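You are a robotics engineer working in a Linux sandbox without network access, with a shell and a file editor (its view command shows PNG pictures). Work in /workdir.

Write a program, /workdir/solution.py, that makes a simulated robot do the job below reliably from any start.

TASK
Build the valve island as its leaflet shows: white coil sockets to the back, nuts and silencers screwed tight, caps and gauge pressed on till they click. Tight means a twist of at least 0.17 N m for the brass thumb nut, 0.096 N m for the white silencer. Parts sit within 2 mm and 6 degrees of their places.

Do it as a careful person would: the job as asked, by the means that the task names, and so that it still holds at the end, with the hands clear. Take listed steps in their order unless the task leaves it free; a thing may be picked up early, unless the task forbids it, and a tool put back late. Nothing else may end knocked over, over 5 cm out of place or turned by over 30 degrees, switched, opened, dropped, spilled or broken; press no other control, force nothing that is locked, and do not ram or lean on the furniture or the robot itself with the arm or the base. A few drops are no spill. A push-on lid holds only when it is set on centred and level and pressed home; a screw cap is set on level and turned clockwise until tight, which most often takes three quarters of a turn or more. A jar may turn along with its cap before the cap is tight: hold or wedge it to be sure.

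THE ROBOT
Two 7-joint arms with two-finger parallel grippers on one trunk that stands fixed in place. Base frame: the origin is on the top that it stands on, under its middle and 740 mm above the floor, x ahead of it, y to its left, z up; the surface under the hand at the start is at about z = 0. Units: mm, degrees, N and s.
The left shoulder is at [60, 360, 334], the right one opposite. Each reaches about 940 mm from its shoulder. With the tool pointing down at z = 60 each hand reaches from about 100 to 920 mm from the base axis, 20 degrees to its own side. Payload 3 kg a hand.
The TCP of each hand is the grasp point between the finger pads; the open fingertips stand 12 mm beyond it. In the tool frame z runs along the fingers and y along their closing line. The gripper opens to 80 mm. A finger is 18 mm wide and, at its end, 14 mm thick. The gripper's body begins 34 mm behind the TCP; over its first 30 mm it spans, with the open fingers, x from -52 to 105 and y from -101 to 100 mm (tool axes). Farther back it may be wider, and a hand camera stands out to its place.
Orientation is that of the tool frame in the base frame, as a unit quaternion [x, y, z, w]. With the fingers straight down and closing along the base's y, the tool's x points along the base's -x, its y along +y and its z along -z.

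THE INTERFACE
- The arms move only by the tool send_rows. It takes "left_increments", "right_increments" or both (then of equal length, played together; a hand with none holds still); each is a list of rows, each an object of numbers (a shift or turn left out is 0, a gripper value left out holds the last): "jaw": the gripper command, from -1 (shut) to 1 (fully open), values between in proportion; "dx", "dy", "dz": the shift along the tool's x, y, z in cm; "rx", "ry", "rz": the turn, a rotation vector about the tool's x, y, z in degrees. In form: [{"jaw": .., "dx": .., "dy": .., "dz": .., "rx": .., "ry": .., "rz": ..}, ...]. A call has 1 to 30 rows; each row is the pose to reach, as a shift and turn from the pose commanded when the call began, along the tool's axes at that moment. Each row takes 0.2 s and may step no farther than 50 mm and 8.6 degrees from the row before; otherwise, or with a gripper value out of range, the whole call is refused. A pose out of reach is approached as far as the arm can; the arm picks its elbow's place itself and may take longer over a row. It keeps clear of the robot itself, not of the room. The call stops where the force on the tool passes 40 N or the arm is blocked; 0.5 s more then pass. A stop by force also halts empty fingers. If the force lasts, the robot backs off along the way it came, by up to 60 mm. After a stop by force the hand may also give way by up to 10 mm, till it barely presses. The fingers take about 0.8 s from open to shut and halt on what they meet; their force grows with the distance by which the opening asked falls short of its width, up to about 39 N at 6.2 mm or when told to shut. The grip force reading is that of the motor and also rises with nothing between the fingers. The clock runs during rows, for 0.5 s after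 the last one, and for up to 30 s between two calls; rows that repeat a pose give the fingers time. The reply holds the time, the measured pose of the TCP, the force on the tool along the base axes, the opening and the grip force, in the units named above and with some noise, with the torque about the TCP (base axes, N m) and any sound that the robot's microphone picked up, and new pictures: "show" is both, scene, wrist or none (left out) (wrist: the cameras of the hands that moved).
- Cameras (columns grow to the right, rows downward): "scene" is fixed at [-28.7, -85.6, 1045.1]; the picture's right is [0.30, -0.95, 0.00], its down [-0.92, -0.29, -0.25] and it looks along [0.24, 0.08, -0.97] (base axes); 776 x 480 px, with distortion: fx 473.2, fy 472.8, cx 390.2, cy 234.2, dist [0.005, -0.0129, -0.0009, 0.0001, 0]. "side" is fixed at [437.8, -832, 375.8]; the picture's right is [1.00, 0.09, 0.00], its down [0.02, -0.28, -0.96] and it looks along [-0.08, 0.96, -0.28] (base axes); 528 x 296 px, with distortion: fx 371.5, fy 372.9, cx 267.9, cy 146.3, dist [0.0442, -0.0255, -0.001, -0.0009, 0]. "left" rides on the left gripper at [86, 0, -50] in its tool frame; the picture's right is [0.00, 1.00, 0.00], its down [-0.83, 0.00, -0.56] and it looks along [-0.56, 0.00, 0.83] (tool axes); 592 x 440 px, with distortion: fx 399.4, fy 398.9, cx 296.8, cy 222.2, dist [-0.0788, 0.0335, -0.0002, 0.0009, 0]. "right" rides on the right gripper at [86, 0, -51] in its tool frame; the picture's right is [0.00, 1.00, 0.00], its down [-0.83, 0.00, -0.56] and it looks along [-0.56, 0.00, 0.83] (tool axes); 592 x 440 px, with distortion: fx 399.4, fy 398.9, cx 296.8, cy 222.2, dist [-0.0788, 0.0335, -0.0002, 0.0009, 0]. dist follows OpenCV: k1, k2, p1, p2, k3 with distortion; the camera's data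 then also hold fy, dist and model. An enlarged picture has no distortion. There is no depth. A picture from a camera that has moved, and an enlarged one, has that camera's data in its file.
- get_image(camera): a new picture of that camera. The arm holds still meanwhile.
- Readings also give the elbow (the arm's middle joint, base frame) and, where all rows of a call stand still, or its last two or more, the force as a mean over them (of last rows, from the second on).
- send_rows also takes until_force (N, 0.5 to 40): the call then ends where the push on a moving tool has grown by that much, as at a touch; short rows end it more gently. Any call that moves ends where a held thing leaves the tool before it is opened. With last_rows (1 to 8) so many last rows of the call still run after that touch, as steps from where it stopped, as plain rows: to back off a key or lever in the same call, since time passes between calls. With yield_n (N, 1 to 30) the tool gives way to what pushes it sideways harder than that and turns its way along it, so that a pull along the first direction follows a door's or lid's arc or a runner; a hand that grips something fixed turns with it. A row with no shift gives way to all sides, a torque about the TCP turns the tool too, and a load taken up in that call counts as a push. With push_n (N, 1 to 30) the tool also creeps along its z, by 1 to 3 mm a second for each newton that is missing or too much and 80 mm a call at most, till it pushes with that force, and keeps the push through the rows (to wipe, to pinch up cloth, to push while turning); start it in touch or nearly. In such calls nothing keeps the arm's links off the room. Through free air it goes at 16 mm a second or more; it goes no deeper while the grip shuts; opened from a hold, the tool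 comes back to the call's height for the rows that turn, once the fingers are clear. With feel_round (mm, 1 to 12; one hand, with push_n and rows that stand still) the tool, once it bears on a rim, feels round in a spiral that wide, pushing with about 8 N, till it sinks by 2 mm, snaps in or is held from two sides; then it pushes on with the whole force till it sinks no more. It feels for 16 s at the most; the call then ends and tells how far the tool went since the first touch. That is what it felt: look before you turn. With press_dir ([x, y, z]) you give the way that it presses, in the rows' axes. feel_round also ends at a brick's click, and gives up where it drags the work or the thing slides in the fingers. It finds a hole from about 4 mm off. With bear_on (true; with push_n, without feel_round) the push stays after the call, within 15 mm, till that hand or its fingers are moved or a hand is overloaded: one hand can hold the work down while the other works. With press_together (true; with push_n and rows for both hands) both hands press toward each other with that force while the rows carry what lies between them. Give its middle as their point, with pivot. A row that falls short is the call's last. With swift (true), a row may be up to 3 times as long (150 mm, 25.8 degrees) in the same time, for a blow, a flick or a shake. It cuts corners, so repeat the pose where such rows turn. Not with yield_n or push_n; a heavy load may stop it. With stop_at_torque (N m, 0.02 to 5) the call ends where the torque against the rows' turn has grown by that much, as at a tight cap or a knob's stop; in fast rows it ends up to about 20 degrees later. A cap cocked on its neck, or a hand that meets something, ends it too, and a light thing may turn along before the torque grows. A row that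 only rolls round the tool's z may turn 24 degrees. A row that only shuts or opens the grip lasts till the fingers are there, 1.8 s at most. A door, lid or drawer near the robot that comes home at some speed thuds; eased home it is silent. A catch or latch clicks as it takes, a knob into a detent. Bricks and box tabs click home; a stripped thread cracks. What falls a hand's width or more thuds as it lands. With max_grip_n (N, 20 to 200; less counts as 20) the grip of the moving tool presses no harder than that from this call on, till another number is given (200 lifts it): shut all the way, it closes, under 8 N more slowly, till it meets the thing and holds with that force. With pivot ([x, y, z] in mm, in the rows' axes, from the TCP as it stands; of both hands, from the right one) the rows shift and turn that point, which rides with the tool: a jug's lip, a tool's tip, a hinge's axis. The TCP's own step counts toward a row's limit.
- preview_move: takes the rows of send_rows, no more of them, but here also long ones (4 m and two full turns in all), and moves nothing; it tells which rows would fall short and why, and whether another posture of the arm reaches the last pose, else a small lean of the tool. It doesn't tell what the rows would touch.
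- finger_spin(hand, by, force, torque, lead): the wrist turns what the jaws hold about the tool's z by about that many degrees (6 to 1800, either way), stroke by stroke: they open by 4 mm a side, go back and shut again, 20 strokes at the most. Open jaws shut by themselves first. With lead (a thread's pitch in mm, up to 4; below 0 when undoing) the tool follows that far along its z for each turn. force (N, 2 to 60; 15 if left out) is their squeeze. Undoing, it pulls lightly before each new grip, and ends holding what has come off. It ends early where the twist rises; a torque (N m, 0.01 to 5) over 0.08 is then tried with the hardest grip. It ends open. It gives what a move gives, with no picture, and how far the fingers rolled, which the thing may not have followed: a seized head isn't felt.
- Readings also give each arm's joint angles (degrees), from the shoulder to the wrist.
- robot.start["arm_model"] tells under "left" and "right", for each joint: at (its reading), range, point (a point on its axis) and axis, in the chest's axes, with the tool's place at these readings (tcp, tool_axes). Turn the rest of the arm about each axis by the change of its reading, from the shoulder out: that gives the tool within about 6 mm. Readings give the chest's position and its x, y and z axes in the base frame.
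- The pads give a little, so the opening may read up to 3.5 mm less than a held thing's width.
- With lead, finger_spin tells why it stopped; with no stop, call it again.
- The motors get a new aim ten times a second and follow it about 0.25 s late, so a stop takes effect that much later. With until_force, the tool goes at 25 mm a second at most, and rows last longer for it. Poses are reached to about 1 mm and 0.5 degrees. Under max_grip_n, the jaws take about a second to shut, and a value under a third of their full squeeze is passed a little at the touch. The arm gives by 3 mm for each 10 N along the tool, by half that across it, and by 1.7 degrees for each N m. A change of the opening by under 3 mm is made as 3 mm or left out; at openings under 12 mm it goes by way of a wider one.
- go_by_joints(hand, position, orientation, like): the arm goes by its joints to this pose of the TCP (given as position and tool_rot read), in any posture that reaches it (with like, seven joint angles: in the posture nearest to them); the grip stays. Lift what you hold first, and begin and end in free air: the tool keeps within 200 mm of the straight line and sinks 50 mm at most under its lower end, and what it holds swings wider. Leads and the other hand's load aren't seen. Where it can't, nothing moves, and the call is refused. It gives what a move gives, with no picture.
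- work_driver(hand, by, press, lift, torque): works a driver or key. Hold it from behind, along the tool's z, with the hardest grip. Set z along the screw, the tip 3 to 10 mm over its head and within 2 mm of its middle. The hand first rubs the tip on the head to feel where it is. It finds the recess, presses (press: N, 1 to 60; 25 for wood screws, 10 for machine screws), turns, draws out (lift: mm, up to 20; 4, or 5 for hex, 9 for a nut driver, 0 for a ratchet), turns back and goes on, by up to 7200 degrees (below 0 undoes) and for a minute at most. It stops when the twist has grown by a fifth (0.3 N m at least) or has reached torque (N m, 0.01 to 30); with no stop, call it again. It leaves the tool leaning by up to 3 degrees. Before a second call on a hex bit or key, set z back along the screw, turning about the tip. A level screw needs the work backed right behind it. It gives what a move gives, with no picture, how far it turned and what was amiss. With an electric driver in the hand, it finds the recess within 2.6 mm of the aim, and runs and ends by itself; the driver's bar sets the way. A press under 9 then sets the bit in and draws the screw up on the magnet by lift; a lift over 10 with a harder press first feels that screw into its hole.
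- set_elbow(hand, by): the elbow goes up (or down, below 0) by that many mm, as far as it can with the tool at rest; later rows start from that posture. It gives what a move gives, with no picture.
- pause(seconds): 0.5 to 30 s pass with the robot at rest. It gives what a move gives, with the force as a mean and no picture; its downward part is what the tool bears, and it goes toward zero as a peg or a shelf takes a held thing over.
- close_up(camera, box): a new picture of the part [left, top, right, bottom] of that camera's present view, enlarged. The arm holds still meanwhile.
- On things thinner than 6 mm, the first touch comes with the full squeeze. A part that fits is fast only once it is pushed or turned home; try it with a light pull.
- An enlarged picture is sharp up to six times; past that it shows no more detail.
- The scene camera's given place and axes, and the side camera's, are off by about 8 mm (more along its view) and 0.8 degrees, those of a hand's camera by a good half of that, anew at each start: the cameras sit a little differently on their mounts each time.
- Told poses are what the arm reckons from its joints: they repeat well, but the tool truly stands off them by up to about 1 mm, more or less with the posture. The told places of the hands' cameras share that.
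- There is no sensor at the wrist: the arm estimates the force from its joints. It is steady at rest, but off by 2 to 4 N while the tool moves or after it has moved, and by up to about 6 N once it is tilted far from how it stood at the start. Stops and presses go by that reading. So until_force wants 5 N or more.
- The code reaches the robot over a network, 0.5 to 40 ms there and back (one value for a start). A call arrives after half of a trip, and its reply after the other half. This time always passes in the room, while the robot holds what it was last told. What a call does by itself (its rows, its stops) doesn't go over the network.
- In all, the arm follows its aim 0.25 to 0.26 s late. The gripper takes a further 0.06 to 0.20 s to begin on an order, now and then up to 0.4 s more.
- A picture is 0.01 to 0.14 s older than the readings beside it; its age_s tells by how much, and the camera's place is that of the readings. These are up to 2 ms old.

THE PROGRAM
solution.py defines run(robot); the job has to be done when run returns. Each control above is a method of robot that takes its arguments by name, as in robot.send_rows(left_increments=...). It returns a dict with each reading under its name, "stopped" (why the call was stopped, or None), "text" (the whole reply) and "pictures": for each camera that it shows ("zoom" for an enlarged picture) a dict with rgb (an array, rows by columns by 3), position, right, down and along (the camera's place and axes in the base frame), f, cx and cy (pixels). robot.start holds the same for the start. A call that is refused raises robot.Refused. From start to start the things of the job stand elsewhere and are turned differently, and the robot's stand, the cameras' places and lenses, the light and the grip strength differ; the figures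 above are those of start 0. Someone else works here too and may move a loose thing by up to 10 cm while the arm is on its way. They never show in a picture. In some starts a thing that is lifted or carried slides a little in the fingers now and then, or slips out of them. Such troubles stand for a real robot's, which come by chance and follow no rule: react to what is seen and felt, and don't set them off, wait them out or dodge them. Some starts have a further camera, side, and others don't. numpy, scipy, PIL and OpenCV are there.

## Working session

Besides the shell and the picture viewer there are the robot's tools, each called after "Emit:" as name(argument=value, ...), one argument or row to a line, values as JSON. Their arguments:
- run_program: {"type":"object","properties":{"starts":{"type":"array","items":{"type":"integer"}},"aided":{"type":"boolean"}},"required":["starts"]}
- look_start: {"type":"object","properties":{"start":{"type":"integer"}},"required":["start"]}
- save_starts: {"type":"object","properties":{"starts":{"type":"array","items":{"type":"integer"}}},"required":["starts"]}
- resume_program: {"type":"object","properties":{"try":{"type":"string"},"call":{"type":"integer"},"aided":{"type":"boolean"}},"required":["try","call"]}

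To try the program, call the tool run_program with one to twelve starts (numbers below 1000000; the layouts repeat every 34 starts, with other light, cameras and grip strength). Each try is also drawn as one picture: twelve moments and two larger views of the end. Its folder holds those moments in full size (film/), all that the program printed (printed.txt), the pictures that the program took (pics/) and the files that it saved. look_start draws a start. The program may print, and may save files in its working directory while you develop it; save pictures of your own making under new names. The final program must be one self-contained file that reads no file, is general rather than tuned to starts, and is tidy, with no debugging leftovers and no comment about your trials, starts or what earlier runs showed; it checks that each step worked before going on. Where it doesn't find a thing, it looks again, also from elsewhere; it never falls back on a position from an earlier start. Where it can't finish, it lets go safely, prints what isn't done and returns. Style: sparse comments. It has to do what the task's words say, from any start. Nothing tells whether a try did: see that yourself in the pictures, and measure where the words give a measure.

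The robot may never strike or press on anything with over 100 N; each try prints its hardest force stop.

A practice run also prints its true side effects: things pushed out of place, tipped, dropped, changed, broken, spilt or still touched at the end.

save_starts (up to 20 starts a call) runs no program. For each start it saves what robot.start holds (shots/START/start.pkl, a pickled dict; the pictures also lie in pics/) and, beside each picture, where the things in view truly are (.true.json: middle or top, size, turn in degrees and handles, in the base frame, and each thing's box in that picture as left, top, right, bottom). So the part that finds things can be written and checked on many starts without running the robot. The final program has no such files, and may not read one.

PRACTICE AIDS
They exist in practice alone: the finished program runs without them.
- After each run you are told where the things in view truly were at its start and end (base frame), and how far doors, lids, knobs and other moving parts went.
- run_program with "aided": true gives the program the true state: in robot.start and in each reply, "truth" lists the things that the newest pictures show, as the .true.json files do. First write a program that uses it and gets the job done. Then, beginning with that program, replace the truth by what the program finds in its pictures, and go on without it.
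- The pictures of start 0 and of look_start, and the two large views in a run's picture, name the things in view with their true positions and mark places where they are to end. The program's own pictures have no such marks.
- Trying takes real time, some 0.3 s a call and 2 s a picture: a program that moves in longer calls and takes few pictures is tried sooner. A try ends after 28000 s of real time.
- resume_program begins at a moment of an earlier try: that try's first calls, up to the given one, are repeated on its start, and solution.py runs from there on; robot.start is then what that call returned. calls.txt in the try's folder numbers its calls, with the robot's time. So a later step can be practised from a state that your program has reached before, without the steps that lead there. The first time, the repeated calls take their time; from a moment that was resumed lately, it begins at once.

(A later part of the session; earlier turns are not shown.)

```bash
cd /workdir; cat src/pa_plan.py
```

```text
# ---------------------------------------------------------------- ways to take a part and put it down

X, Y, Z = np.eye(3)
# Where the pads go: a point of the part, the closing line (None for any line across its axis), the width
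# there, and how far the fingertips pass the point. The first is the best.
VALVE_HOLDS = [((0, STEM_BACK, 48), None, 9, 10), ((0, 0, 18), Y, 52, 7), ((0, 0, 18), X, 22, 7)]
HOLDS = {
    "seal": [((0, 0, 2.5), Y, 52, 4.5), ((0, 0, 2.5), X, 22, 4.5)],
    "blue valve": VALVE_HOLDS,
    "red valve": VALVE_HOLDS,
    "green valve": VALVE_HOLDS,
    "block": [((0, 0, 21), Y, 52, 10), ((0, 0, 21), X, 22, 10)],
    "bar": [((x, 0, 4), Y, 16, 3) for x in (8, -8, 17, -17)],
    "nut": [((0, 0, 10), None, 24.5, 8)],
    "coil": [((0, 4.5, 18), Y, 33, 8), ((0, 0, 18), X, 22, 8)],
    "cap": [((0, 0, 8), None, 18, 6.5)],
    "silencer": [((0, 0, 24), None, 18, 8), ((0, 0, 28), None, 18, 5.5), ((0, 0, 12), Z, 40, 6)],
    "gauge": [((0, 0, 27), None, 40, 6)],
}
PITCHES = range(-50, 71, 10)
TOUCH, LEAN = 9.0, 18.0


class Berth:
    """A place on a base for a part. The part meets its pins or its hole at the height entry over that place,
    and may be let go up to drop too high; sweep is the turn that the wrist must be able to make there."""

    fastened = False

    def __init__(self, name, T, base, entry=0.0, drop=1.5, sweep=0.0):
        self.name, self.T, self.base, self.entry, self.drop, self.sweep = name, T, base, entry, drop, sweep
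        self.most_slant = 2.5 if sweep else 82

    def suits(self, part, T):
        """Whether the hand can bring the part here after taking it at T."""
        return tilt_of(self.T @ inv(part.T) @ T @ DOWN) <= self.most_slant

    def goals(self, held):
        """The poses that all count as this place, each with a cost, as far as the fingers close level there."""
        period, line = KINDS[self.name].period, (self.T @ inv(held))[:3, 1]
        if abs(line[2]) > 0.3:
            return []
        yaws = np.arange(0, 360, period)
        if period == ROUND:
            yaws = np.arange(0, 360, 15) + yaw_of(self.T) - line_yaw(line)
        return [(0.0, pose(self.T[:3, 3], (turn("z", yaw) @ self.T)[:3, :3])) for yaw in yaws]

    def has(self, part):
        """Whether the part stands in this place already, home or not."""
        off = part.T[:3, 3] - self.T[:3, 3]
        return np.hypot(*off[:2]) < 2.5 and -3 < off[2] < self.entry + 1 and tilt_of(part.T) < 6

    def seat(self, worker, hand, T, stance):
        """Brings the load down to where it is let go; T is the tool's pose with the load at home."""
        height = worker.peck(hand, T, self.entry, stance.lift or -0.5, TOUCH)
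        if height is not None and height > stance.lift + 2:
            worker.feel(hand, 10)
            height = (worker.rig.tool(hand) - T)[2, 3]
        return height is not None and height < max(self.entry - 4, stance.lift + 2)

    def fasten(self, worker, hand, T, stance):
        pass


class Rest:
    """A free spot where a part is to lie with its axis tilt degrees off the vertical, and toward heading if that
    is given. It may be let go a little short of that tilt, and then settles."""

    base, sweep, most_slant = None, 0.0, 82

    def __init__(self, name, spot, tilt, heading=None):
        self.name, self.spot, self.tilt, self.heading = name, spot, tilt, heading
        self.drop = 7 if tilt == 0 and name in ("seal", "bar") else 4

    def suits(self, part, T):
        return bool(self.pitches(inv(T) @ part.T))

    def pitches(self, held):
        """Pairs of a pitch of the tool and of how far the part is from its tilt with it, the nearest first."""
        pitches = np.arange(-55, 76, 5)
        upward = np.sin(np.radians(pitches)) * held[0, 2] - np.cos(np.radians(pitches)) * held[2, 2]
        off = abs(np.degrees(np.arccos(upward.clip(-1, 1))) - self.tilt)
        return [(pitches[i], off[i]) for i in np.argsort(off + abs(pitches) / 100)[:9] if off[i] < LEAN]

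    def lay(self, R):
        shape = SHAPES[self.name]
        return resting(shape, shift(*self.spot) @ pose(rot=R[:3, :3]) @ shift(*-shape.middle), self.spot[2])

    def goals(self, held):
        out = []
        for pitch, off in self.pitches(held):
            R = DOWN @ turn("y", pitch) @ held
            yaws = range(0, 360, 45) if self.heading is None else [self.heading - heading_of(R)]
            out += [(0.7 * off, self.lay(turn("z", yaw) @ R)) for yaw in yaws]
        return out

    def settled(self, goal):
        axis = np.cross(UP, goal[:3, 2])
        return self.lay(twist(np.r_[0, 0, 0, unit(axis) * (self.tilt - tilt_of(goal))]) @ goal)

    def has(self, part):
        return False


class Stance:
    """A pose of the tool at a part, with the opening that has most room there and the arm's postures."""

    def __init__(self, T, lift, opening, cost):
        self.T, self.lift, self.opening, self.cost = T, lift, opening, cost
        self.q = self.high = self.q_high = None


class Plan:
    def __init__(self, hand, part, hold, pick, berth, goal, place, cost):
        self.hand, self.part, self.hold, self.pick = hand, part, hold, pick
        self.berth, self.goal, self.place, self.cost = berth, goal, place, cost


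class Planner:
    def __init__(self, room):
        self.room, self.failed, self.memo, self.need = room, [], {}, 0.9

    def grips(self, part):
        """Rows of cost, hold and tool pose, for all the ways to close the fingers level on the part."""
        out, axis = [], part.T[:3, 2]
        for rank, hold in enumerate(HOLDS[part.name]):
            point, line, _, depth = hold
            if line is None and abs(axis[2]) > 0.97:
                yaws = yaw_of(self.room.island if KINDS[part.name].period == ROUND else part.T) + np.arange(0, 360, 15)
            else:
                line = np.cross(axis, UP) if line is None else part.T[:3, :3] @ line
                yaws = line_yaw(line) + np.array([0, 180]) if abs(line[2]) < 0.3 else ()
            for yaw, pitch in itertools.product(yaws, PITCHES):
                T = shift(*apply(part.T, point)) @ turn("z", yaw) @ DOWN @ turn("y", pitch) @ shift(z=depth - 12)
                out.append((2.0 * rank + abs(pitch) / 5, hold, T))
        return sorted(out, key=lambda grip: grip[0])

    def clearance(self, T, width, most):
        """A stance at T, or up to most above it, if the hand has room there."""
        room = self.room
        for lift in np.arange(0, most + 0.1, 1.0):
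            at = shift(z=lift) @ T
            fingers, body, floor = room.hand_gaps(at, width + 5)
            short = self.need - min(fingers, floor, body - 3)
            if short <= 0:
                break
            if lift + short > most:
                return None
        else:
            return None
        sides = []
        for spare in (14, 9, 5):
            if room.hand_gaps(at, width + spare)[0] >= self.need:
                sides.append((min(room.hand_gaps(shift(z=3) @ at, width + spare)[0], spare / 2), width + spare))
        side, opening = max(sides)
        return Stance(at, lift, opening, 12 * np.exp(-side / 1.5) + 6 * np.exp(-body / 6) + 0.4 * lift)

    def stance(self, hand, T, width, most, hang, sweep=0.0):
        """The same, if this arm also gets there from above, with a load that hangs so far below the tool."""
        key = (T.round(1) + 0.0).tobytes(), width, most, sweep
        if key not in self.memo:
            self.memo[key] = self.clearance(T, width, most)
        if (hand, key) not in self.memo:
            self.memo[hand, key] = self.memo[key] and self.posture(hand, copy.copy(self.memo[key]), hang, sweep)
        return self.memo[hand, key]

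    def posture(self, hand, stance, hang, sweep):
        room, T = self.room, stance.T
        for angle in np.linspace(0, sweep, int(sweep / 15) + 1)[1:]:
            fingers, body, _ = room.hand_gaps(T @ turn("z", angle), stance.opening)
            if min(fingers, body - 3) < self.need:
                return None
        q, cost = room.postures(hand, T)
        if sweep and len(q):
            ends = q + sweep * np.eye(7)[6] * np.sign(room.rig.arms[hand].axes[6] @ room.rig.arms[hand].tool[:3, 2])
            keep = (room.rig.arms[hand].slack(ends) > 8) & (room.arm_gaps(hand, ends) > 0)
            q, cost = q[keep], cost[keep]
        if not len(q):
            return None
        stance.high = room.overhead(T, hang)
        stance.q, stance.q_high = q[0], room.follow(hand, q[0], stance.high)
        if stance.q_high is None or min(room.hand_gaps(stance.high, stance.opening)) < 10:
            return None
        stance.cost += cost[0] + 9 * sum(h == hand and alike(F, T, 20, 25) for h, F in self.failed)
        return stance

    def put(self, hand, held, width, berth):
        """The cheapest way to bring a part that is so held to the berth, as cost, goal and stance."""
        best = (np.inf, None, None)
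        for cost, goal in berth.goals(held):
            T = goal @ inv(held)
            slant = tilt_of(T @ DOWN)
            cost += slant / 8
            if slant <= berth.most_slant and cost + 1 < best[0]:
                hang = T[2, 3] - apply(goal, SHAPES[berth.name].corners)[:, 2].min()
                stance = self.stance(hand, T, width, berth.drop, hang, berth.sweep)
                if stance and cost + stance.cost < best[0]:
                    best = (cost + stance.cost, goal, stance)
        return best

    def put_held(self, hand, held, width, berth):
        """The same for a part that is in the hand already, if need be with no room to spare."""
        for self.need in (0.9, -0.8):
            self.memo = {}
            _, goal, stance = self.put(hand, held, width, berth)
            if stance:
                return goal, stance
        raise Trouble(f"no way to set the {berth.name} down")

    def plan(self, part, berth):
        """The cheapest way to take the part to the berth in one move, if there is any."""
        best, bottom = None, apply(part.T, part.shape.corners)[:, 2].min()
        in_place = berth.has(part) and berth.fastened
        for base, hold, T in self.grips(part):
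            if best and best.cost < base + 4:
                break
            for hand in HANDS if berth.suits(part, T) else ():
                pick = self.stance(hand, T, hold[2], 5.0, T[2, 3] - bottom, berth.sweep * in_place)
                if pick and (best is None or base + pick.cost < best.cost):
                    cost, goal, place = (0, part.T, pick) if in_place else \
                        self.put(hand, inv(pick.T) @ part.T, hold[2], berth)
                    if place:
                        cost += base + pick.cost + np.abs(place.q - pick.q).max() / 60
                        if best is None or cost < best.cost:
                            best = Plan(hand, part, hold, pick, berth, goal, place, cost)
        return best

    def free_spots(self, part):
        """Points of the bench with room all round, in easy reach, the best first."""
        room = self.room
        spots = np.array([(x, y, room.table) for x in range(200, 521, 20) for y in range(-420, 561, 20)], float)
        local = apply(inv(room.island), spots)
        spots = spots[(abs(local[:, 0]) < 380) & (local[:, 1] < 160)]
        flat = np.vstack([apply(t.T, t.shape.cloud)[:, :2] for t in room.others(part)])
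        free = cKDTree(flat).query(spots[:, :2])[0] - part.shape.radius
        merit = np.minimum(free, 70) - np.linalg.norm((spots - (400, room.island[1, 3] / 2, 0)) * (2, 1, 0), axis=1) / 12
        out = []
        for i in np.argsort(-merit):
            if free[i] > 15 and all(np.linalg.norm(spots[i] - p) > 90 for p in out):
                out.append(spots[i])
        return out[:6]

    def stands(self, part, berth=None):
        """Where the part can be stood upright to be taken anew."""
        room, name = self.room, part.name
        if name not in IN_HOLDER:
            return [Rest(name, spot, 0) for spot in self.free_spots(part)[:4]]
        holes = [Berth(name, holder.T @ shift(x, 0, 15) @ IN_HOLDER[name], holder, 8 if name == "silencer" else 10, 2)
                 for holder in room.named("holder") for x in (0, -60.3, 60.3)]
        if berth and berth.sweep:
            holes.insert(0, Berth(name, shift(z=berth.loose) @ berth.T, berth.base, berth.entry - berth.loose, 0))
        return [hole for hole in holes if not hole.has(part) and not any(
            overlap(Thing(name, hole.T), t) for t in room.others(hole.base, part) if t.name in KINDS)]

    def beds(self, part, tilt):
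        """Where the part can be laid with that tilt, those with the most room along its axis first."""
        tree = cKDTree(np.vstack([apply(t.T, t.shape.cloud)[:, :2] for t in self.room.others(part)]))
        ranked = []
        for spot, heading in itertools.product(self.free_spots(part), range(0, 360, 30)):
            lane = apply(shift(*spot) @ turn("z", heading), np.linspace((-40, 0, 0), (120, 0, 0), 9))
            merit = min(tree.query(lane[:, :2])[0].min(), 50) + min(lane[2:, 0].min() - 300, 0) / 5
            ranked.append((merit + 6 * np.cos(np.radians(heading - 225)), Rest(part.name, spot, tilt, heading)))
        return [rest for _, rest in sorted(ranked, key=lambda r: -r[0])[:30]]

    def upright(self, part, berth):
        """A move to the berth, or else to where the part stands ready for it."""
        if plan := self.plan(part, berth):
            return plan
        stands = self.stands(part, berth)
        plans = (self.plan(part, stand) for stand in stands)
        if part.name in IN_HOLDER:
            return min(filter(None, plans), key=lambda plan: plan.cost, default=None)
        return next(filter(None, plans), None)

    def forget(self):
        self.memo, self.need = {}, 0.9

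    def approach(self, part, berth):
        """The next move for a part that cannot go to the berth at once."""
        plan = self.upright(part, berth)
        if plan or tilt_of(part.T) < 20:
            return plan
        tilts = [90] if tilt_of(part.T) > 120 else []
        fallback = None
        for tilt in tilts + [round(tilt_of(part.T))]:
            for bed in self.beds(part, tilt):
                if plan := self.plan(part, bed):
                    if tilt > 120 or self.leads_on(part, bed.settled(plan.goal), berth):
                        return plan
                    if fallback is None and np.linalg.norm(bed.spot - part.centre) > 60:
                        fallback = plan
        return fallback

    def leads_on(self, part, T, berth):
        room, memo, there = self.room, self.memo, Thing(part.name, T)
        room.replace([part], [there])
        self.forget()
        try:
            return self.upright(there, berth) is not None
        finally:
            room.replace([there], [part])
            self.memo = memo

    def make_room(self, part):
        """A move that takes one of the part's loose neighbours out of the way."""
        near = [t for t in self.room.others(part) if t.loose and t.name in HOLDS and t.name not in ("seal", "bar")]
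        near = [t for t in near if np.linalg.norm(t.centre - part.centre) < 130]
        for thing in sorted(near, key=lambda t: np.linalg.norm(t.centre - part.centre)):
            rests = self.stands(thing) if tilt_of(thing.T) < 20 else self.beds(thing, round(tilt_of(thing.T)))[:4]
            for rest in rests:
                if plan := self.plan(thing, rest):
                    return plan
        return None

    def next_move(self, parts, berth):
        self.forget()
        plans = [plan for part in parts if (plan := self.plan(part, berth))]
        if plans:
            return min(plans, key=lambda plan: plan.cost - 100 * berth.has(plan.part))
        for way in (lambda part: self.approach(part, berth), self.make_room):
            for part in sorted(parts, key=lambda t: tilt_of(t.T)):
                if plan := way(part):
                    return plan
        return None
```

```bash
cd /workdir; cat src/pb_work.py src/pc_job.py
```

```text
# ---------------------------------------------------------------- handling the parts

PECKS = [(0, 0), (1.3, 0), (-1.3, 0), (0, 1.3), (0, -1.3), (2.6, 0), (-2.6, 0)]


class Worker:
    def __init__(self, finder):
        self.finder, self.room, self.rig = finder, finder.room, finder.rig
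        self.planner, self.hold, self.source = Planner(self.room), None, None

    def rise(self, hand, least=0.0):
        T, load = self.rig.tool(hand), self.room.loads[hand]
        hang = T[2, 3] - apply(T @ load[1], load[0].shape.corners)[:, 2].min() if load else 0.0
        high = self.room.overhead(T, hang, least)
        if high[2, 3] > T[2, 3] + 3:
            self.rig.glide(hand, shift(z=3) @ T, high)

    def lower(self, hand, *goals, force=TOUCH, step=2.5):
        """Goes gently through the goals; gives how far above the last one the tool was stopped."""
        self.rig.glide(hand, *goals, step=step, until_force=force)
        return (self.rig.tool(hand) - goals[-1])[2, 3]

    def feel(self, hand, force):
        """Feels round for the way in, and pushes down with that force."""
        down = -self.rig.tool(hand)[2, :3]
        self.rig.call("send_rows", **{hand + "_increments": [{"dz": 0.0}] * 3}, push_n=force, feel_round=3,
                      press_dir=down.tolist())

    def peck(self, hand, T, entry, depth, force):
        """Lowers the tool to depth over T, and a little aside as long as the load stays on the rim, at entry.
        Gives the height over T at which it has gone in, or None."""
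        axes, heights = turn("z", line_yaw(T[:3, 1]))[:3, :3], []

        def dip(x, y):
            at = shift(*axes @ (x, y, 0)) @ T
            if heights:
                top = max(heights) + 3
                self.rig.glide(hand, shift(z=top - heights[-1]) @ self.rig.tool(hand), shift(z=top) @ at, step=4)
            heights.append(self.lower(hand, shift(z=depth) @ at, force=force, step=1.5) + depth)
            self.check_load(hand)

        for x, y in PECKS:
            dip(x, y)
            if heights[-1] < entry - 1.7 or heights[-1] < max(heights) - 2.5:
                return heights[-1]
        dip(*PECKS[np.argmin(heights) if np.ptp(heights) > 1.5 else 0])
        return heights[-1] if heights[-1] < max(heights) - 2.5 else None

    def go_over(self, hand, stance):
        self.room.park(other(hand))
        try:
            self.room.travel(hand, stance.q_high, stance.high)
            self.check_load(hand)
            if not self.rig.can_glide(hand, stance.T):
                raise Trouble("the arm cannot go down there")
        except Trouble:
            self.check_load(hand)
            self.planner.failed.append((hand, stance.T))
            raise

    def grips_load(self, hand):
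        return -4.5 < self.rig.opening(hand) - self.hold[2] < 2.5

    def check_load(self, hand):
        load = self.room.loads[hand]
        if load and self.rig.opening(hand) < 2.5:
            part, self.room.loads[hand] = load[0], None
            part.T = self.rig.tool(hand) @ load[1]
            self.finder.lost.append(part)
            raise Trouble(f"the {part.name} slipped out of the fingers")

    def grip(self, plan):
        rig, room, hand, part, stance = self.rig, self.room, plan.hand, plan.part, plan.pick
        self.hold, before = plan.hold, part.T
        rig.jaws(hand, stance.opening)
        self.go_over(hand, stance)
        rig.glide(hand, shift(z=45) @ stance.T @ shift(z=-30))
        self.finder.confirm(rig.look(hand), part)
        T = part.T @ inv(before) @ stance.T
        if KINDS[part.name].period == ROUND and abs(before[2, 2]) > 0.97:
            T = shift(*(part.T - before)[:3, 3]) @ stance.T
        self.planner.need = 0.0
        fresh = self.planner.clearance(T, plan.hold[2], 1.0)
        try:
            if fresh is None:
                raise Trouble(f"no room for the fingers at the {part.name}")
            if fresh.opening != stance.opening:
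                rig.jaws(hand, fresh.opening)
            if self.lower(hand, shift(z=40) @ fresh.T, fresh.T) > 2:
                raise Trouble(f"the hand met something at the {part.name}")
            rig.jaws(hand, 0)
            if not self.grips_load(hand):
                rig.jaws(hand, max(fresh.opening, rig.opening(hand) + 6))
                raise Trouble(f"the {part.name} was not gripped")
        except Trouble:
            self.planner.failed.append((hand, T))
            raise
        held = inv(rig.tool(hand)) @ part.T
        held[1, 3] -= apply(held, plan.hold[0])[1]
        room.loads[hand], self.source = (part, held), copy.copy(stance)
        self.source.T, self.source.opening = rig.tool(hand), fresh.opening
        room.replace([part], [])

    def aim(self, hand, berth, goal):
        """Looks at load and berth together; gives the tool's pose with the load at goal, and a stance for it."""
        part, held = self.room.loads[hand]
        view = self.rig.look(hand)
        held, _ = self.finder.in_hand(view, part, held, self.hold)
        self.room.loads[hand] = (part, held)
        drift = self.finder.drift(view, berth, [(part.shape, view.tool @ held)])
        for self.planner.need in (0.9, -0.8):
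            if stance := self.planner.clearance(goal @ inv(held), self.hold[2], berth.drop + 1):
                return drift @ goal @ inv(held), stance
        raise Trouble(f"the {part.name} does not sit well in the fingers")

    def descend(self, hand, T):
        if self.rig.tool(hand)[2, 3] > T[2, 3] + 25:
            self.rig.glide(hand, shift(z=20) @ T)
        self.lower(hand, T)
        self.check_load(hand)

    def unload(self, hand, T):
        """From now on the load counts as a thing that lies at T."""
        part = self.room.loads[hand][0]
        part.T, self.room.loads[hand] = T, None
        self.room.replace([], [part])

    def withdraw(self, hand, opening):
        self.rig.jaws(hand, opening)
        above = shift(z=45) @ self.rig.tool(hand)
        self.rig.glide(hand, above, above @ shift(z=-30), step=12)

    def set_down(self, hand, stance, T):
        self.go_over(hand, stance)
        self.descend(hand, stance.T)
        self.unload(hand, T)
        self.withdraw(hand, stance.opening)

    def insert(self, hand, berth, goal, stance):
        """Brings the load into the berth; gives the tool's pose with the load at home, and the stance there."""
        self.go_over(hand, stance)
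        self.descend(hand, shift(z=berth.entry + 12) @ goal @ inv(self.room.loads[hand][1]))
        for _ in range(2):
            T, stance = self.aim(hand, berth, goal)
            self.lower(hand, shift(z=berth.entry + 3) @ T)
            if berth.seat(self, hand, T, stance):
                return T, stance
            self.rig.glide(hand, shift(z=berth.entry + 12) @ T, step=8)
            self.check_load(hand)
        self.planner.failed.append((hand, T))
        raise Trouble(f"the {berth.name} does not go in")

    def verify(self, hand, part, berth):
        """Makes sure by eye that the part sits at home."""
        seen = self.finder.at_berth(self.rig.look(hand), part, berth)
        if seen.score < 0.25:
            self.rise(hand)
            if view := self.finder.close_look(part.centre):
                seen = self.finder.at_berth(view, part, berth)
            if seen.score < 0.25:
                self.finder.lose(part)
                raise Trouble(f"the {part.name} did not stay in its place")
        off = untwist(inv(part.T) @ seen.T)
        off[5] *= KINDS[part.name].period != ROUND
        if self.finder.convincing(seen) and (np.linalg.norm(off[:3]) > 2 or np.linalg.norm(off[3:]) > 4.5):
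            part.T = seen.T
            self.room.update()
            raise Trouble(f"the {part.name} is not home")
        return off, seen.score

    def move(self, plan):
        hand, part, berth = plan.hand, plan.part, plan.berth
        self.grip(plan)
        if plan.place is plan.pick:
            goal, stance = pose(berth.T[:3, 3], part.T[:3, :3]), self.source
            T = shift(z=(goal - part.T)[2, 3]) @ stance.T
        else:
            self.rise(hand, 40)
            self.check_load(hand)
            goal, stance = self.planner.put_held(hand, self.room.loads[hand][1], self.hold[2], berth)
            if berth.base is None:
                self.set_down(hand, stance, berth.settled(goal))
                return
            T, stance = self.insert(hand, berth, goal, stance)
        self.unload(hand, goal)
        try:
            berth.fasten(self, hand, T, stance)
        finally:
            self.withdraw(hand, stance.opening)
        self.verify(hand, part, berth)

    def put_back(self, hand):
        """Sets the load down where it was taken, or failing that on a free spot, or on whatever is under it."""
        (part, held), planner = self.room.loads[hand], self.planner
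        for rest in [None] + [Rest(part.name, spot, round(tilt_of(part.T))) for spot in planner.free_spots(part)[:3]]:
            try:
                self.rise(hand)
                goal, stance = planner.put_held(hand, held, self.hold[2], rest) if rest else (part.T, self.source)
                self.set_down(hand, stance, rest.settled(goal) if rest else goal)
            except Trouble as trouble:
                print(f"Putting the {part.name} down: {trouble}")
            if self.room.loads[hand] is None:
                return
        T = self.rig.tool(hand)
        self.lower(hand, shift(z=self.room.table - T[2, 3]) @ T, force=6)
        self.unload(hand, self.rig.tool(hand) @ held)
        self.finder.lose(part)
        self.withdraw(hand, self.hold[2] + 12)

    def clear_hands(self):
        for hand in HANDS:
            if self.room.loads[hand]:
                self.put_back(hand)
            self.rise(hand)

    def fit_part(self, berth):
        """Gets a part of the berth's kind home in it, in as many moves and tries as that takes."""
        for _ in range(14):
            self.clear_hands()
            try:
                self.finder.find_lost()
                parts = [t for t in self.room.named(berth.name) if t.loose] or [self.finder.search(berth.name)]
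                if parts[0] is None:
                    print(f"No {berth.name} was found.")
                    return False
                plan = self.planner.next_move(parts, berth)
                if plan is None:
                    print(f"The hands cannot get at the {berth.name}.")
                    return False
                self.move(plan)
                if plan.berth is berth:
                    plan.part.fitted = True
                    return True
            except Trouble as trouble:
                print(f"{berth.name}: {trouble}")
        return False


# ---------------------------------------------------------------- the job

class PressFit(Berth):
    fastened = True

    def seat(self, worker, hand, T, stance):
        worker.rig.sounds.clear()
        return worker.peck(hand, T, self.entry, -4, 6) is not None

    def fasten(self, worker, hand, T, stance):
        """Presses till it clicks: first in the grip, then with the shut fingers on its top."""
        rig = worker.rig

        def press(*forces):
            for force in forces:
                if not {"snap", "click"} & set(" ".join(rig.sounds).replace(",", " ").split()):
                    worker.lower(hand, shift(z=-20) @ rig.tool(hand), force=force, step=1.2)
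            return bool({"snap", "click"} & set(" ".join(rig.sounds).replace(",", " ").split()))

        if not press(22, 34):
            rig.jaws(hand, stance.opening)
            top = apply(self.T, SHAPES[self.name].corners)[:, 2].max()
            above = pose((*self.T[:2, 3], top + 28), rig.tool(hand)[:3, :3])
            rig.glide(hand, shift(z=30) @ rig.tool(hand), above, step=10)
            rig.jaws(hand, 0)
            worker.lower(hand, shift(z=-20) @ above, force=6)
            clicked = press(34)
            rig.glide(hand, above, step=10)
            if not clicked:
                raise Trouble(f"the {self.name} did not click")
        rig.sounds.clear()


class Thread(Berth):
    """The part drops in as far as loose over its place before the thread takes."""

    fastened = True

    def __init__(self, name, T, base, entry, loose, stroke, torque):
        super().__init__(name, T, base, entry, 0.0, min(stroke, 90))
        self.loose, self.stroke, self.torque = loose, stroke, torque

    def seat(self, worker, hand, T, stance):
        return worker.peck(hand, T, self.entry, 0, 6) is not None or self.name == "nut"

    def fasten(self, worker, hand, T, stance):
        """Turns till the twist is there twice running."""
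        rig, start, stops, turned = worker.rig, worker.rig.tool(hand), 0, 0.0
        while stops < 2:
            if turned > 360 * (self.entry + 4):
                raise Trouble(f"the {self.name} does not get tight")
            reply = rig.call("finger_spin", hand=hand, by=self.stroke, force=20, torque=self.torque, lead=1.0)
            tight = "twist" in (reply["stopped"] or "")
            stops = stops + 1 if tight and (not stops or reply["fingers rolled"] < 15) else int(tight)
            turned += max(reply["fingers rolled"], 30)
            end = rig.tool(hand)
            place = (*start[:2, 3], max(end[2, 3], T[2, 3]))
            rig.glide(hand, pose(place, (start if self.stroke <= self.sweep else end)[:3, :3]))


def leaflet_steps(room):
    island, base = room.island, room.named("manifold")[0]

    def at(u, v, z):
        return island @ shift(u, v, z), base

    valves = dict(zip(("blue valve", "red valve", "block", "green valve"), STATIONS))
    stems = [u for name, u in valves.items() if name != "block"]
    steps = [Berth("seal", *at(u, 0, 0), entry=12, drop=7) for u in STATIONS]
    # The block has no stem to take it by, so it goes in while its neighbours' stems are not yet in the way.
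    steps += [Berth(name, *at(valves[name], 0, 5), entry=7) for name in sorted(valves, key="block".__ne__)]
    steps += [Berth("bar", *at(0, STUDS[0][1], 37), entry=18.5, drop=3)]
    steps += [Thread("nut", *at(*stud, 45), entry=10.5, loose=4, stroke=540, torque=0.24) for stud in STUDS]
    steps += [Berth("coil", *at(u, STEM_BACK, 37), entry=37, drop=3) for u in stems]
    steps += [PressFit("cap", *at(u, STEM_BACK, 65), entry=9, drop=0) for u in stems]
    steps += [Thread("silencer", *at(*port, 0), entry=8, loose=4, stroke=60, torque=0.135) for port in EXHAUSTS]
    return steps + [PressFit("gauge", *at(*GAUGE_PORT, -10), entry=10, drop=0)]


def run(robot):
    room = Room(Rig(robot))
    survey = Survey(room)
    worker, steps = Worker(Finder(survey)), None
    try:
        survey.explore()
        worker.finder.take_stock()
        steps = leaflet_steps(room)
        while steps and worker.fit_part(steps[0]):
            steps.pop(0)
    except Trouble as trouble:
        print(f"Stopped: {trouble}")
    try:
        worker.clear_hands()
        for hand in HANDS:
            room.park(hand)
    except Trouble as trouble:
        print(f"The hands could not be parked: {trouble}")
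    if steps is None or steps:
        print("Not done:", "everything" if steps is None else ", ".join(step.name for step in steps))
```

```bash
cd /workdir; cat src/p9_finder.py; cat dev/logwrap.py dev/exp2.py dev/d.sh
```

```text
# ---------------------------------------------------------------- keeping track of the parts

class Finder:
    def __init__(self, survey):
        self.survey, self.room, self.rig = survey, survey.room, survey.rig
        self.lost, self.before = [], None

    def on_bench(self, points):
        local = apply(inv(self.room.island), points)
        clear = (points[:, 0] > -110) & (local[:, 1] < WALL) & (abs(local[:, 0]) < 600)
        for x, y, radius in [(0, 0, 50)] + [(*arm.shoulder[:2], 92) for arm in self.rig.arms.values()]:
            clear &= np.hypot(np.maximum(points[:, 0] - x, 0), points[:, 1] - y) > radius
        return clear

    def missing(self, name):
        held = [load[0] for load in self.room.loads.values() if load]
        return KINDS[name].count - sum(t.name == name for t in self.room.things + held)

    def supports(self, name, fallen):
        """The levels that a part may lie on, each with the thing that gives it."""
        room = self.room
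        out = [(room.table, None)]
        if name in ("seal", "bar"):
            out = [(room.table + RAILS, None)] + out * fallen
        if fallen and name != "holder":
            for support, height in (("manifold", 0), ("rack", 5), ("holder", 15)):
                out += [(t.T[2, 3] + height, t) for t in room.named(support)]
        return out

    def spot(self, views, name, fallen=False, near=None, radius=1e4):
        """What may be further parts of that name in these views, the best first."""
        room, found = self.room, []
        known = [t for t in room.things if t.name != "strangers" and not (t.name == "rack" and name == "bar")]
        for level, support in self.supports(name, fallen):
            def where(points):
                keep = self.on_bench(points)
                if near is not None:
                    keep &= np.linalg.norm((points - near)[:, :2], axis=1) < radius
                if support:
                    keep &= support.shape.depth(apply(inv(support.T), points * (1, 1, 0) + (level - 2) * UP)) < 10
                return keep

            if KINDS[name].patches:
                found += candidates(views, name, known, level, where, fallen, max(1, self.missing(name)))
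            else:
                found += find_drilled(views, name, known, level, where)
        for holder in room.named("holder") if name in IN_HOLDER else ():
            for x in (-60.3, 0, 60.3):
                there = Thing(name, holder.T @ shift(x, 0, 15) @ IN_HOLDER[name])
                found.append(self.refit(views, there, (1, 1, 0.5 if name == "silencer" else 4, 0.01, 0.01, 30)))
        found = [t for t in found if not any(overlap(t, k) for k in room.named(name))]
        return sorted(found, key=lambda t: -t.score)

    def refit(self, views, thing, free=ON_TABLE, slack=2.0, aside=None):
        """The thing as the best of these views have it, if it is within about slack of where it was."""
        others, best = posed(self.room.others(thing, aside)), Thing(thing.name, thing.T, 0.0)
        top = thing.centre + UP * (apply(thing.T, thing.shape.corners)[:, 2].max() - thing.centre[2])
        views = best_views(views, top, others) if len(views) > 1 else views
        spins = (0, 20, 40) if thing.name == "silencer" and tilt_of(thing.T) < 30 else (0,)
        for spin in spins if views else ():
            scale = max(1.0, views[0].focal[0] / np.linalg.norm(views[0].eye - top))
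            T = fit(views, thing.shape, thing.T @ turn("z", spin), others, free,
                    spreads=np.geomspace(slack * scale, 1, 5))
            best = max(best, Thing(thing.name, T, rate(views, thing.shape, T, others)), key=lambda t: t.score)
        return best

    def accept(self, thing):
        room = self.room
        room.replace([], [thing])
        if thing.name == "bar" and abs(thing.T[2, 3] - room.table - RAILS) < 1:
            back = thing.T @ turn("z", 0 if thing.T[:3, 1] @ room.island[:3, 1] > 0 else 180)
            room.replace(room.named("rack"), [Thing("rack", back @ shift(0, -72, -RAILS))])

    def convincing(self, thing):
        return thing.score > (0.5 if "black" in KINDS[thing.name].patches else LIKELY)

    def take_stock(self):
        room, views = self.room, self.survey.views
        room.replace(room.named("leaflet"), [find_leaflet(views, room.island, (-380, -100)),
                                             find_leaflet(views, room.island, (440, 520))])
        doubts = {}
        for name in KINDS:
            for thing in self.spot(views, name):
                if self.missing(name) and not any(overlap(thing, t) for t in room.named(name)):
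                    if self.convincing(thing):
                        self.accept(thing)
                    else:
                        doubts.setdefault(name, thing.centre)
        for name in KINDS:
            while self.missing(name) and self.search(name, doubts.pop(name, None), fallen=False):
                pass
        room.replace([], find_strangers(views, room.island, room.things))
        self.before = self.survey.overview(), posed(room.things)

    def close_look(self, point, earlier=()):
        """A near view of that point, from a hand that has an easy way to it and from another side than earlier."""
        room, rig, options = self.room, self.rig, []
        for hand, yaw, slant in itertools.product(HANDS, range(0, 360, 30), (10, 30)):
            T = rig.gaze(hand, point, yaw, 240, slant)
            q, cost = room.postures(hand, T, 10)
            eye = (T @ rig.cameras[hand].mount)[:3, 3]
            if len(q) and min(room.hand_gaps(T, 80)) > 20:
                blocked = any(t.shape.hides(apply(inv(t.T), [point + 15 * UP]), apply(inv(t.T), eye))[0]
                              for t in room.things if np.linalg.norm(t.centre - point) > 10)
                again = any(unit(view.eye - point) @ unit(eye - point) > 0.8 for view in earlier)
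                way = np.abs(q[0] - rig.joints(hand)).max() / 40
                options.append((cost[0] + 10 * blocked + 10 * again + way, hand, T, q[0]))
        for _, hand, T, q in sorted(options, key=lambda o: o[0])[:4]:
            try:
                return self.survey.look_from(hand, q, T)
            except Trouble:
                continue
        return None

    def changes(self):
        """Places where the scene camera shows a change since the stocktaking that no known move explains."""
        (old, then), new, now = self.before, self.survey.overview(), posed(self.room.things)
        change = np.log(new.smooth + 8) - np.log(old.smooth + 8)
        change = np.linalg.norm(change - np.median(change, axis=(0, 1)), axis=2) > 0.3
        rows, cols = np.nonzero(cv2.morphologyEx(np.uint8(change), cv2.MORPH_OPEN, np.ones((3, 3))))
        pixels, out = np.c_[cols, rows], []
        moved = [apply(T, shape.cloud) for first, second in ((then, now), (now, then)) for shape, T in first
                 if not any(s is shape and alike(T, S, 4, 180) for s, S in second)]
        if len(pixels):
            points = new.on_level(pixels, self.room.table + 12)
            apart = cKDTree(new.project(np.vstack(moved + [[0, 0, 0]]))).query(pixels)[0]
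            keep = self.on_bench(points) & (apart > 4) & ~new.hidden(points)
            points = points[keep]
            while len(points) > 5 and len(out) < 4:
                out.append(points[np.argmax(cKDTree(points).query_ball_point(points, 15, return_length=True))])
                points = points[np.linalg.norm(points - out[-1], axis=1) > 80]
        return out

    def leads(self, name, near, fallen):
        """Places where a part of that name may be: near, then where something has changed, then by wide views."""
        spots, views = self.survey.spots, []
        wanted = np.ones(len(spots))
        if near is None:
            for view in self.survey.views:
                wanted[self.survey.visible(view, spots)] *= 0.6
        else:
            yield np.r_[near[:2], self.room.table + 15]
            wanted += 60 * np.exp(-0.5 * (np.linalg.norm(spots - near, axis=1) / 70) ** 2)
        if self.before:
            yield from self.changes()
        for _ in range(8):
            views.append(self.survey.next_view(wanted))
            hints = [t for lying in {False, fallen} for t in self.spot(views[-2:], name, lying) if t.score > 0.33]
            yield from (t.centre for t in sorted(hints, key=lambda t: -t.score)[:2])

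    def inspect(self, name, point, fallen):
        """The part of that name that lies near that point; in doubt it is looked at from a second side."""
        views, radius = [], 110
        for _ in range(2):
            if (view := self.close_look(point, views)) is None:
                break
            views.append(view)
            self.refresh(view, point)
            found = self.spot(views, name, fallen, point, radius)
            if not found or found[0].score < 0.25:
                break
            best = found[0]
            if len(views) > 1 and best.score < SURE and fallen:
                leaning = self.refit(views, best, (5, 5, 5, 10, 10, 10), 3.0)
                best = leaning if leaning.score > best.score + 0.1 else best
            if best.score > 0.68 or (len(views) > 1 and self.convincing(best)):
                return best
            point, radius = best.centre, 45
        return None

    def search(self, name, near=None, fallen=True):
        """Looks about until a further part of that name is found."""
        tried = []
        try:
            for point in self.leads(name, near, fallen):
                if all(np.linalg.norm(point - p) > 20 for p in tried):
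                    tried.append(point)
                    if found := self.inspect(name, point, fallen):
                        self.accept(found)
                        return found
        except Trouble as trouble:
            print(f"Looking for the {name}: {trouble}")
        return None

    def lose(self, thing):
        self.room.replace([thing], [])
        self.lost.append(thing)

    def refresh(self, view, point, but=None):
        """Brings the loose things round that point up to date from a near view; those not there are lost."""
        room = self.room
        for thing in room.others(but):
            if thing.loose and np.linalg.norm(thing.centre - point) < 130 \
                    and Outline(view, thing.shape, thing.T, posed(room.others(thing))).share > 0.7:
                seen = self.refit([view], thing, slack=3.0)
                if self.convincing(seen):
                    thing.T, thing.score = seen.T, seen.score
                elif seen.score < 0.15 and not thing.steady:
                    self.lose(thing)
        room.update()

    def confirm(self, view, part):
        """Makes sure from a near view that the part and its neighbours are where they are thought to be."""
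        seen = self.refit([view], part, slack=3.0)
        if self.convincing(seen) or (seen.score > 0.33 and alike(seen.T, part.T, 2.5, 5)):
            part.T, part.score = seen.T, seen.score
        elif part.steady:
            part.steady = False
        else:
            self.lose(part)
        self.refresh(view, part.centre, part)
        if self.lost:
            raise Trouble(f"the {self.lost[0].name} is not where it was")

    def find_lost(self):
        while self.lost:
            self.lost.sort(key=lambda t: t.name != "holder")
            thing = self.lost.pop(0)
            if self.missing(thing.name) and (found := self.search(thing.name, thing.centre)):
                found.steady = np.linalg.norm(found.centre - thing.centre) < 3

    def in_hand(self, view, part, held, hold):
        """The pose of the load in the tool's axes as this view has it, and how well that is borne out."""
        shape, T, others = part.shape, view.tool @ held, posed(self.room.things)
        axes = turn("z", line_yaw(view.tool[:3, 1]))[:3, :3]
        spin = 4 if hold[1] is None and KINDS[part.name].period != ROUND else 0.3
        grip = pose(apply(T, hold[0]), axes)

        def settle(start, free, spin):
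            found = fit([view], shape, start, others, (*free, spin), axes, (5, 4, 3, 2, 1.5, 1), pivot=hold[0])
            return rate([view], shape, found, others), found

        score, best = settle(T, (0.5, 0.3, 0.3, 0.3, 0.8), spin)
        margin = 0.06
        for pitch in (0, -7, 7, -16, 16):
            start = grip @ turn("y", pitch) @ inv(grip) @ T
            _, start = best_slide(view, shape, start, np.arange(-10, 7, 0.4)[:, None] * UP, 0.5, others)
            slid = settle(start, (2, 0.3, 2, 1.5, 3), max(spin, 1.5))
            if slid[0] > max(score + margin, 0.5):
                (score, best), margin = slid, 0.02
            if score > 0.7:
                break
        return (inv(view.tool) @ best if score > 0.3 else held), score

    def drift(self, view, berth, load=()):
        """What takes the berth from where it is thought to be to where this view has it."""
        base = berth.base
        group = [t for t in self.room.things if t.fitted and base.name == "manifold"]
        others = posed(self.room.others(base, *group)) + list(load)
        free = (1, 1, 0.25, 0.03, 0.03, 0.25) if base.name == "manifold" else (3, 3, 0.25, 0.03, 0.03, 2)
        T = fit([view], base.shape, base.T, others, free, spreads=(4, 3, 2, 1.5, 1), riders=posed(group))
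        return T @ inv(base.T)

    def at_berth(self, view, part, berth):
        """The part that was set on the berth, as this view has it."""
        drift = self.drift(view, berth, [(part.shape, part.T)])
        home, spin = drift @ part.T, 0.01 if KINDS[part.name].period == ROUND and part.name != "silencer" else 5
        _, high = best_slide(view, part.shape, home, np.arange(0, berth.entry + 1, 0.4)[:, None] * UP, 0.5,
                             posed(self.room.others(part)))
        seen, raised = (self.refit([view], Thing(part.name, T), (0.5, 0.5, 2, 2, 2, spin), aside=part)
                        for T in (home, high))
        seen = raised if raised.score > seen.score + 0.1 else seen
        return Thing(part.name, inv(drift) @ seen.T, seen.score)


import pickle as _pickle, time as _time, traceback as _tb
_LOG = None
def _dbg(*a):
    with open("dbg.txt", "a") as f: print(_LOG.n if _LOG else "", *[np.round(x, 2) if isinstance(x, (float, np.ndarray)) else x for x in a], file=f)
class _Log:
    def __init__(s, robot):
        s.r, s.Refused, s.start, s.n = robot, robot.Refused, robot.start, 0
        s.f = open("calls.pkl", "wb"); s.put("start", {}, robot.start, 0)
    def put(s, name, args, reply, dt):
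        reply = dict(reply)
        if "pictures" in reply: reply["pictures"] = {c: {k: v for k, v in p.items() if k != "rgb"} for c, p in reply["pictures"].items()}
        _pickle.dump((name, args, reply, dt), s.f); s.f.flush()
    def __getattr__(s, name):
        def f(**k):
            t = _time.time(); s.n += 1
            try: r = getattr(s.r, name)(**k)
            except s.Refused as e:
                s.put(name, k, {"refused": str(e)}, _time.time() - t); raise
            s.put(name, k, r, _time.time() - t); return r
        return f
def _state(room):
    rig = room.rig
    th = lambda t: (t.name, t.T, t.score, t.fitted, [s.corners for s in t.shape.solids] if t.name == "strangers" else None)
    return dict(n=_LOG.n, island=room.island, things=[th(t) for t in room.things], loads={h: l and (th(l[0]), l[1]) for h, l in room.loads.items()},
                cams={h: (c.fix, c.mat, c.arm.errors, c.mount, c.offset) for h, c in rig.cameras.items()})
def _spy(cls, name, before=None, after=None):
    f = getattr(cls, name, None)
    if f is None: return
    def g(s, *a, **k):
        x = before(s, *a, **k) if before else None
        r = f(s, *a, **k)
        if after: after(s, r, x, *a, **k)
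        return r
    setattr(cls, name, g)
def _save(room, tag):
    with open("states.pkl", "ab") as f: _pickle.dump({**_state(room), "tag": tag}, f)
def _look(s, hand): _save(_ROOM[0], "look")
_ROOM = []
_spy(Room, "__init__", None, lambda s, r, x, rig: _ROOM.append(s))
_spy(Rig, "look", lambda s, hand: _ROOM[-1].island is not None and _save(_ROOM[-1], "look"))
_spy(Worker, "fit_part", lambda s, b: (_save(s.room, "step"), _dbg("STEP", b.name, "t", s.rig.state["time_s"])))
_spy(Worker, "move", lambda s, p: _dbg(" plan", p.hand, "at", p.part.centre.round(), "tilt", round(tilt_of(p.part.T)), "slant", round(tilt_of(p.pick.T @ DOWN)), round(tilt_of(p.place.T @ DOWN)), "w", p.hold[2], p.pick.opening, "lift", p.pick.lift, p.place.lift, "cost", p.cost, "to", p.berth.base.name if p.berth.base else (p.berth.spot.round(), p.berth.tilt, round(tilt_of(p.goal))), "INPLACE" * (p.place is p.pick)))
_spy(Finder, "confirm", lambda s, v, p: p.T, lambda s, r, x, v, p: _dbg("  confirm", untwist(inv(x) @ p.T)[[0, 1, 5]], p.score))
_spy(Finder, "in_hand", None, lambda s, r, _, v, p, x, hold: _dbg("  in_hand", np.r_[apply(r[0], hold[0]) - apply(x, hold[0]), untwist(r[0] @ inv(x))[3:]], r[1], "op", [s.rig.opening(h) for h in HANDS]))
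def _extra(s, r, x, control, **k):
    more = {a: b for a, b in r.items() if not a.startswith(("left_", "right_", "chest")) and a not in ("text", "pictures", "time_s") and b is not None}
    more = {a: str(b)[:70] for a, b in more.items() if "joints allow" not in a and a != "taken" and "changed by as much" not in str(b)}
    if more and control not in ("preview_move", "finger_spin"): _dbg("   >", control, more)
_spy(Rig, "call", None, _extra)
_spy(Finder, "drift", None, lambda s, r, x, v, b, *a: _dbg("  drift", untwist(inv(b.T) @ r @ b.T)[[0, 1, 2, 5]]))
_spy(Finder, "changes", None, lambda s, r, x: _dbg("  changes", *[p.round() for p in r]))
_spy(Finder, "inspect", None, lambda s, r, x, n, p, f: _dbg("  inspect", p.round(), r and r.score))
_spy(Worker, "peck", None, lambda s, r, x, *a: _dbg("  peck", r))
_spy(Finder, "search", lambda s, *a, **k: _dbg(" search", *a), lambda s, r, x, *a, **k: _dbg(" found", *((r.centre.round(), round(tilt_of(r.T)), r.score) if r else [None])))
_spy(Worker, "verify", None, lambda s, r, x, *a: _dbg("  verify", *(r if isinstance(r, tuple) else [r])))
_spy(Worker, "lower", None, lambda s, r, x, *a, **k: s.rig.state["stopped"] and _dbg("  stop", r))
_spy(Trouble, "__init__", lambda s, *a: _dbg("  TROUBLE", *a))
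_run = run
def run(robot):
    global _LOG
    t, c = _time.time(), _time.process_time()
    _LOG = _Log(robot)
    try: _run(_LOG)
    except Exception: print(_tb.format_exc()[-900:])
    print("wall", round(_time.time() - t), "cpu", round(_time.process_time() - c))
def _mech(s, r, x, control, **k):
    if control == "finger_spin" or "push_n" in k or k.get("until_force", 0) > 10:
        h = k.get("hand") or min(HANDS, key=lambda h: s.tool(h)[2, 3])
        _dbg("   #", control, k.get("until_force", ""), (inv(_ROOM[-1].island) @ s.tool(h))[:3, 3], "op", s.opening(h), r.get("fingers rolled", ""), r.get("strokes", ""), (r["stopped"] or "")[:60] if control == "finger_spin" or "push_n" in k else "", r.get("heard", ""))
_spy(Rig, "call", None, _mech)

_fit, _seat, _skip = Worker.fit_part, PressFit.seat, []
def _fit_part(s, b):
    if _skip and b.name not in ("silencer", "gauge"): return True
    ok = _fit(s, b)
    if not ok: _skip.append(b.name); print("FAILED", b.name)
    return True
Worker.fit_part = _fit_part
PressFit.seat = lambda s, *a: _seat(s, *a) or s.name == "cap"
#!/bin/bash
# d.sh run from to : dbg lines between call numbers
grep -v "head pan" /workdir/runs/$1/dbg.txt | awk -v a=${2:-0} -v b=${3:-99999} '$1>=a && $1<=b' | sed -e 's/  */ /g' -e 's/\[ /[/g' | cut -c1-${W:-150}
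```

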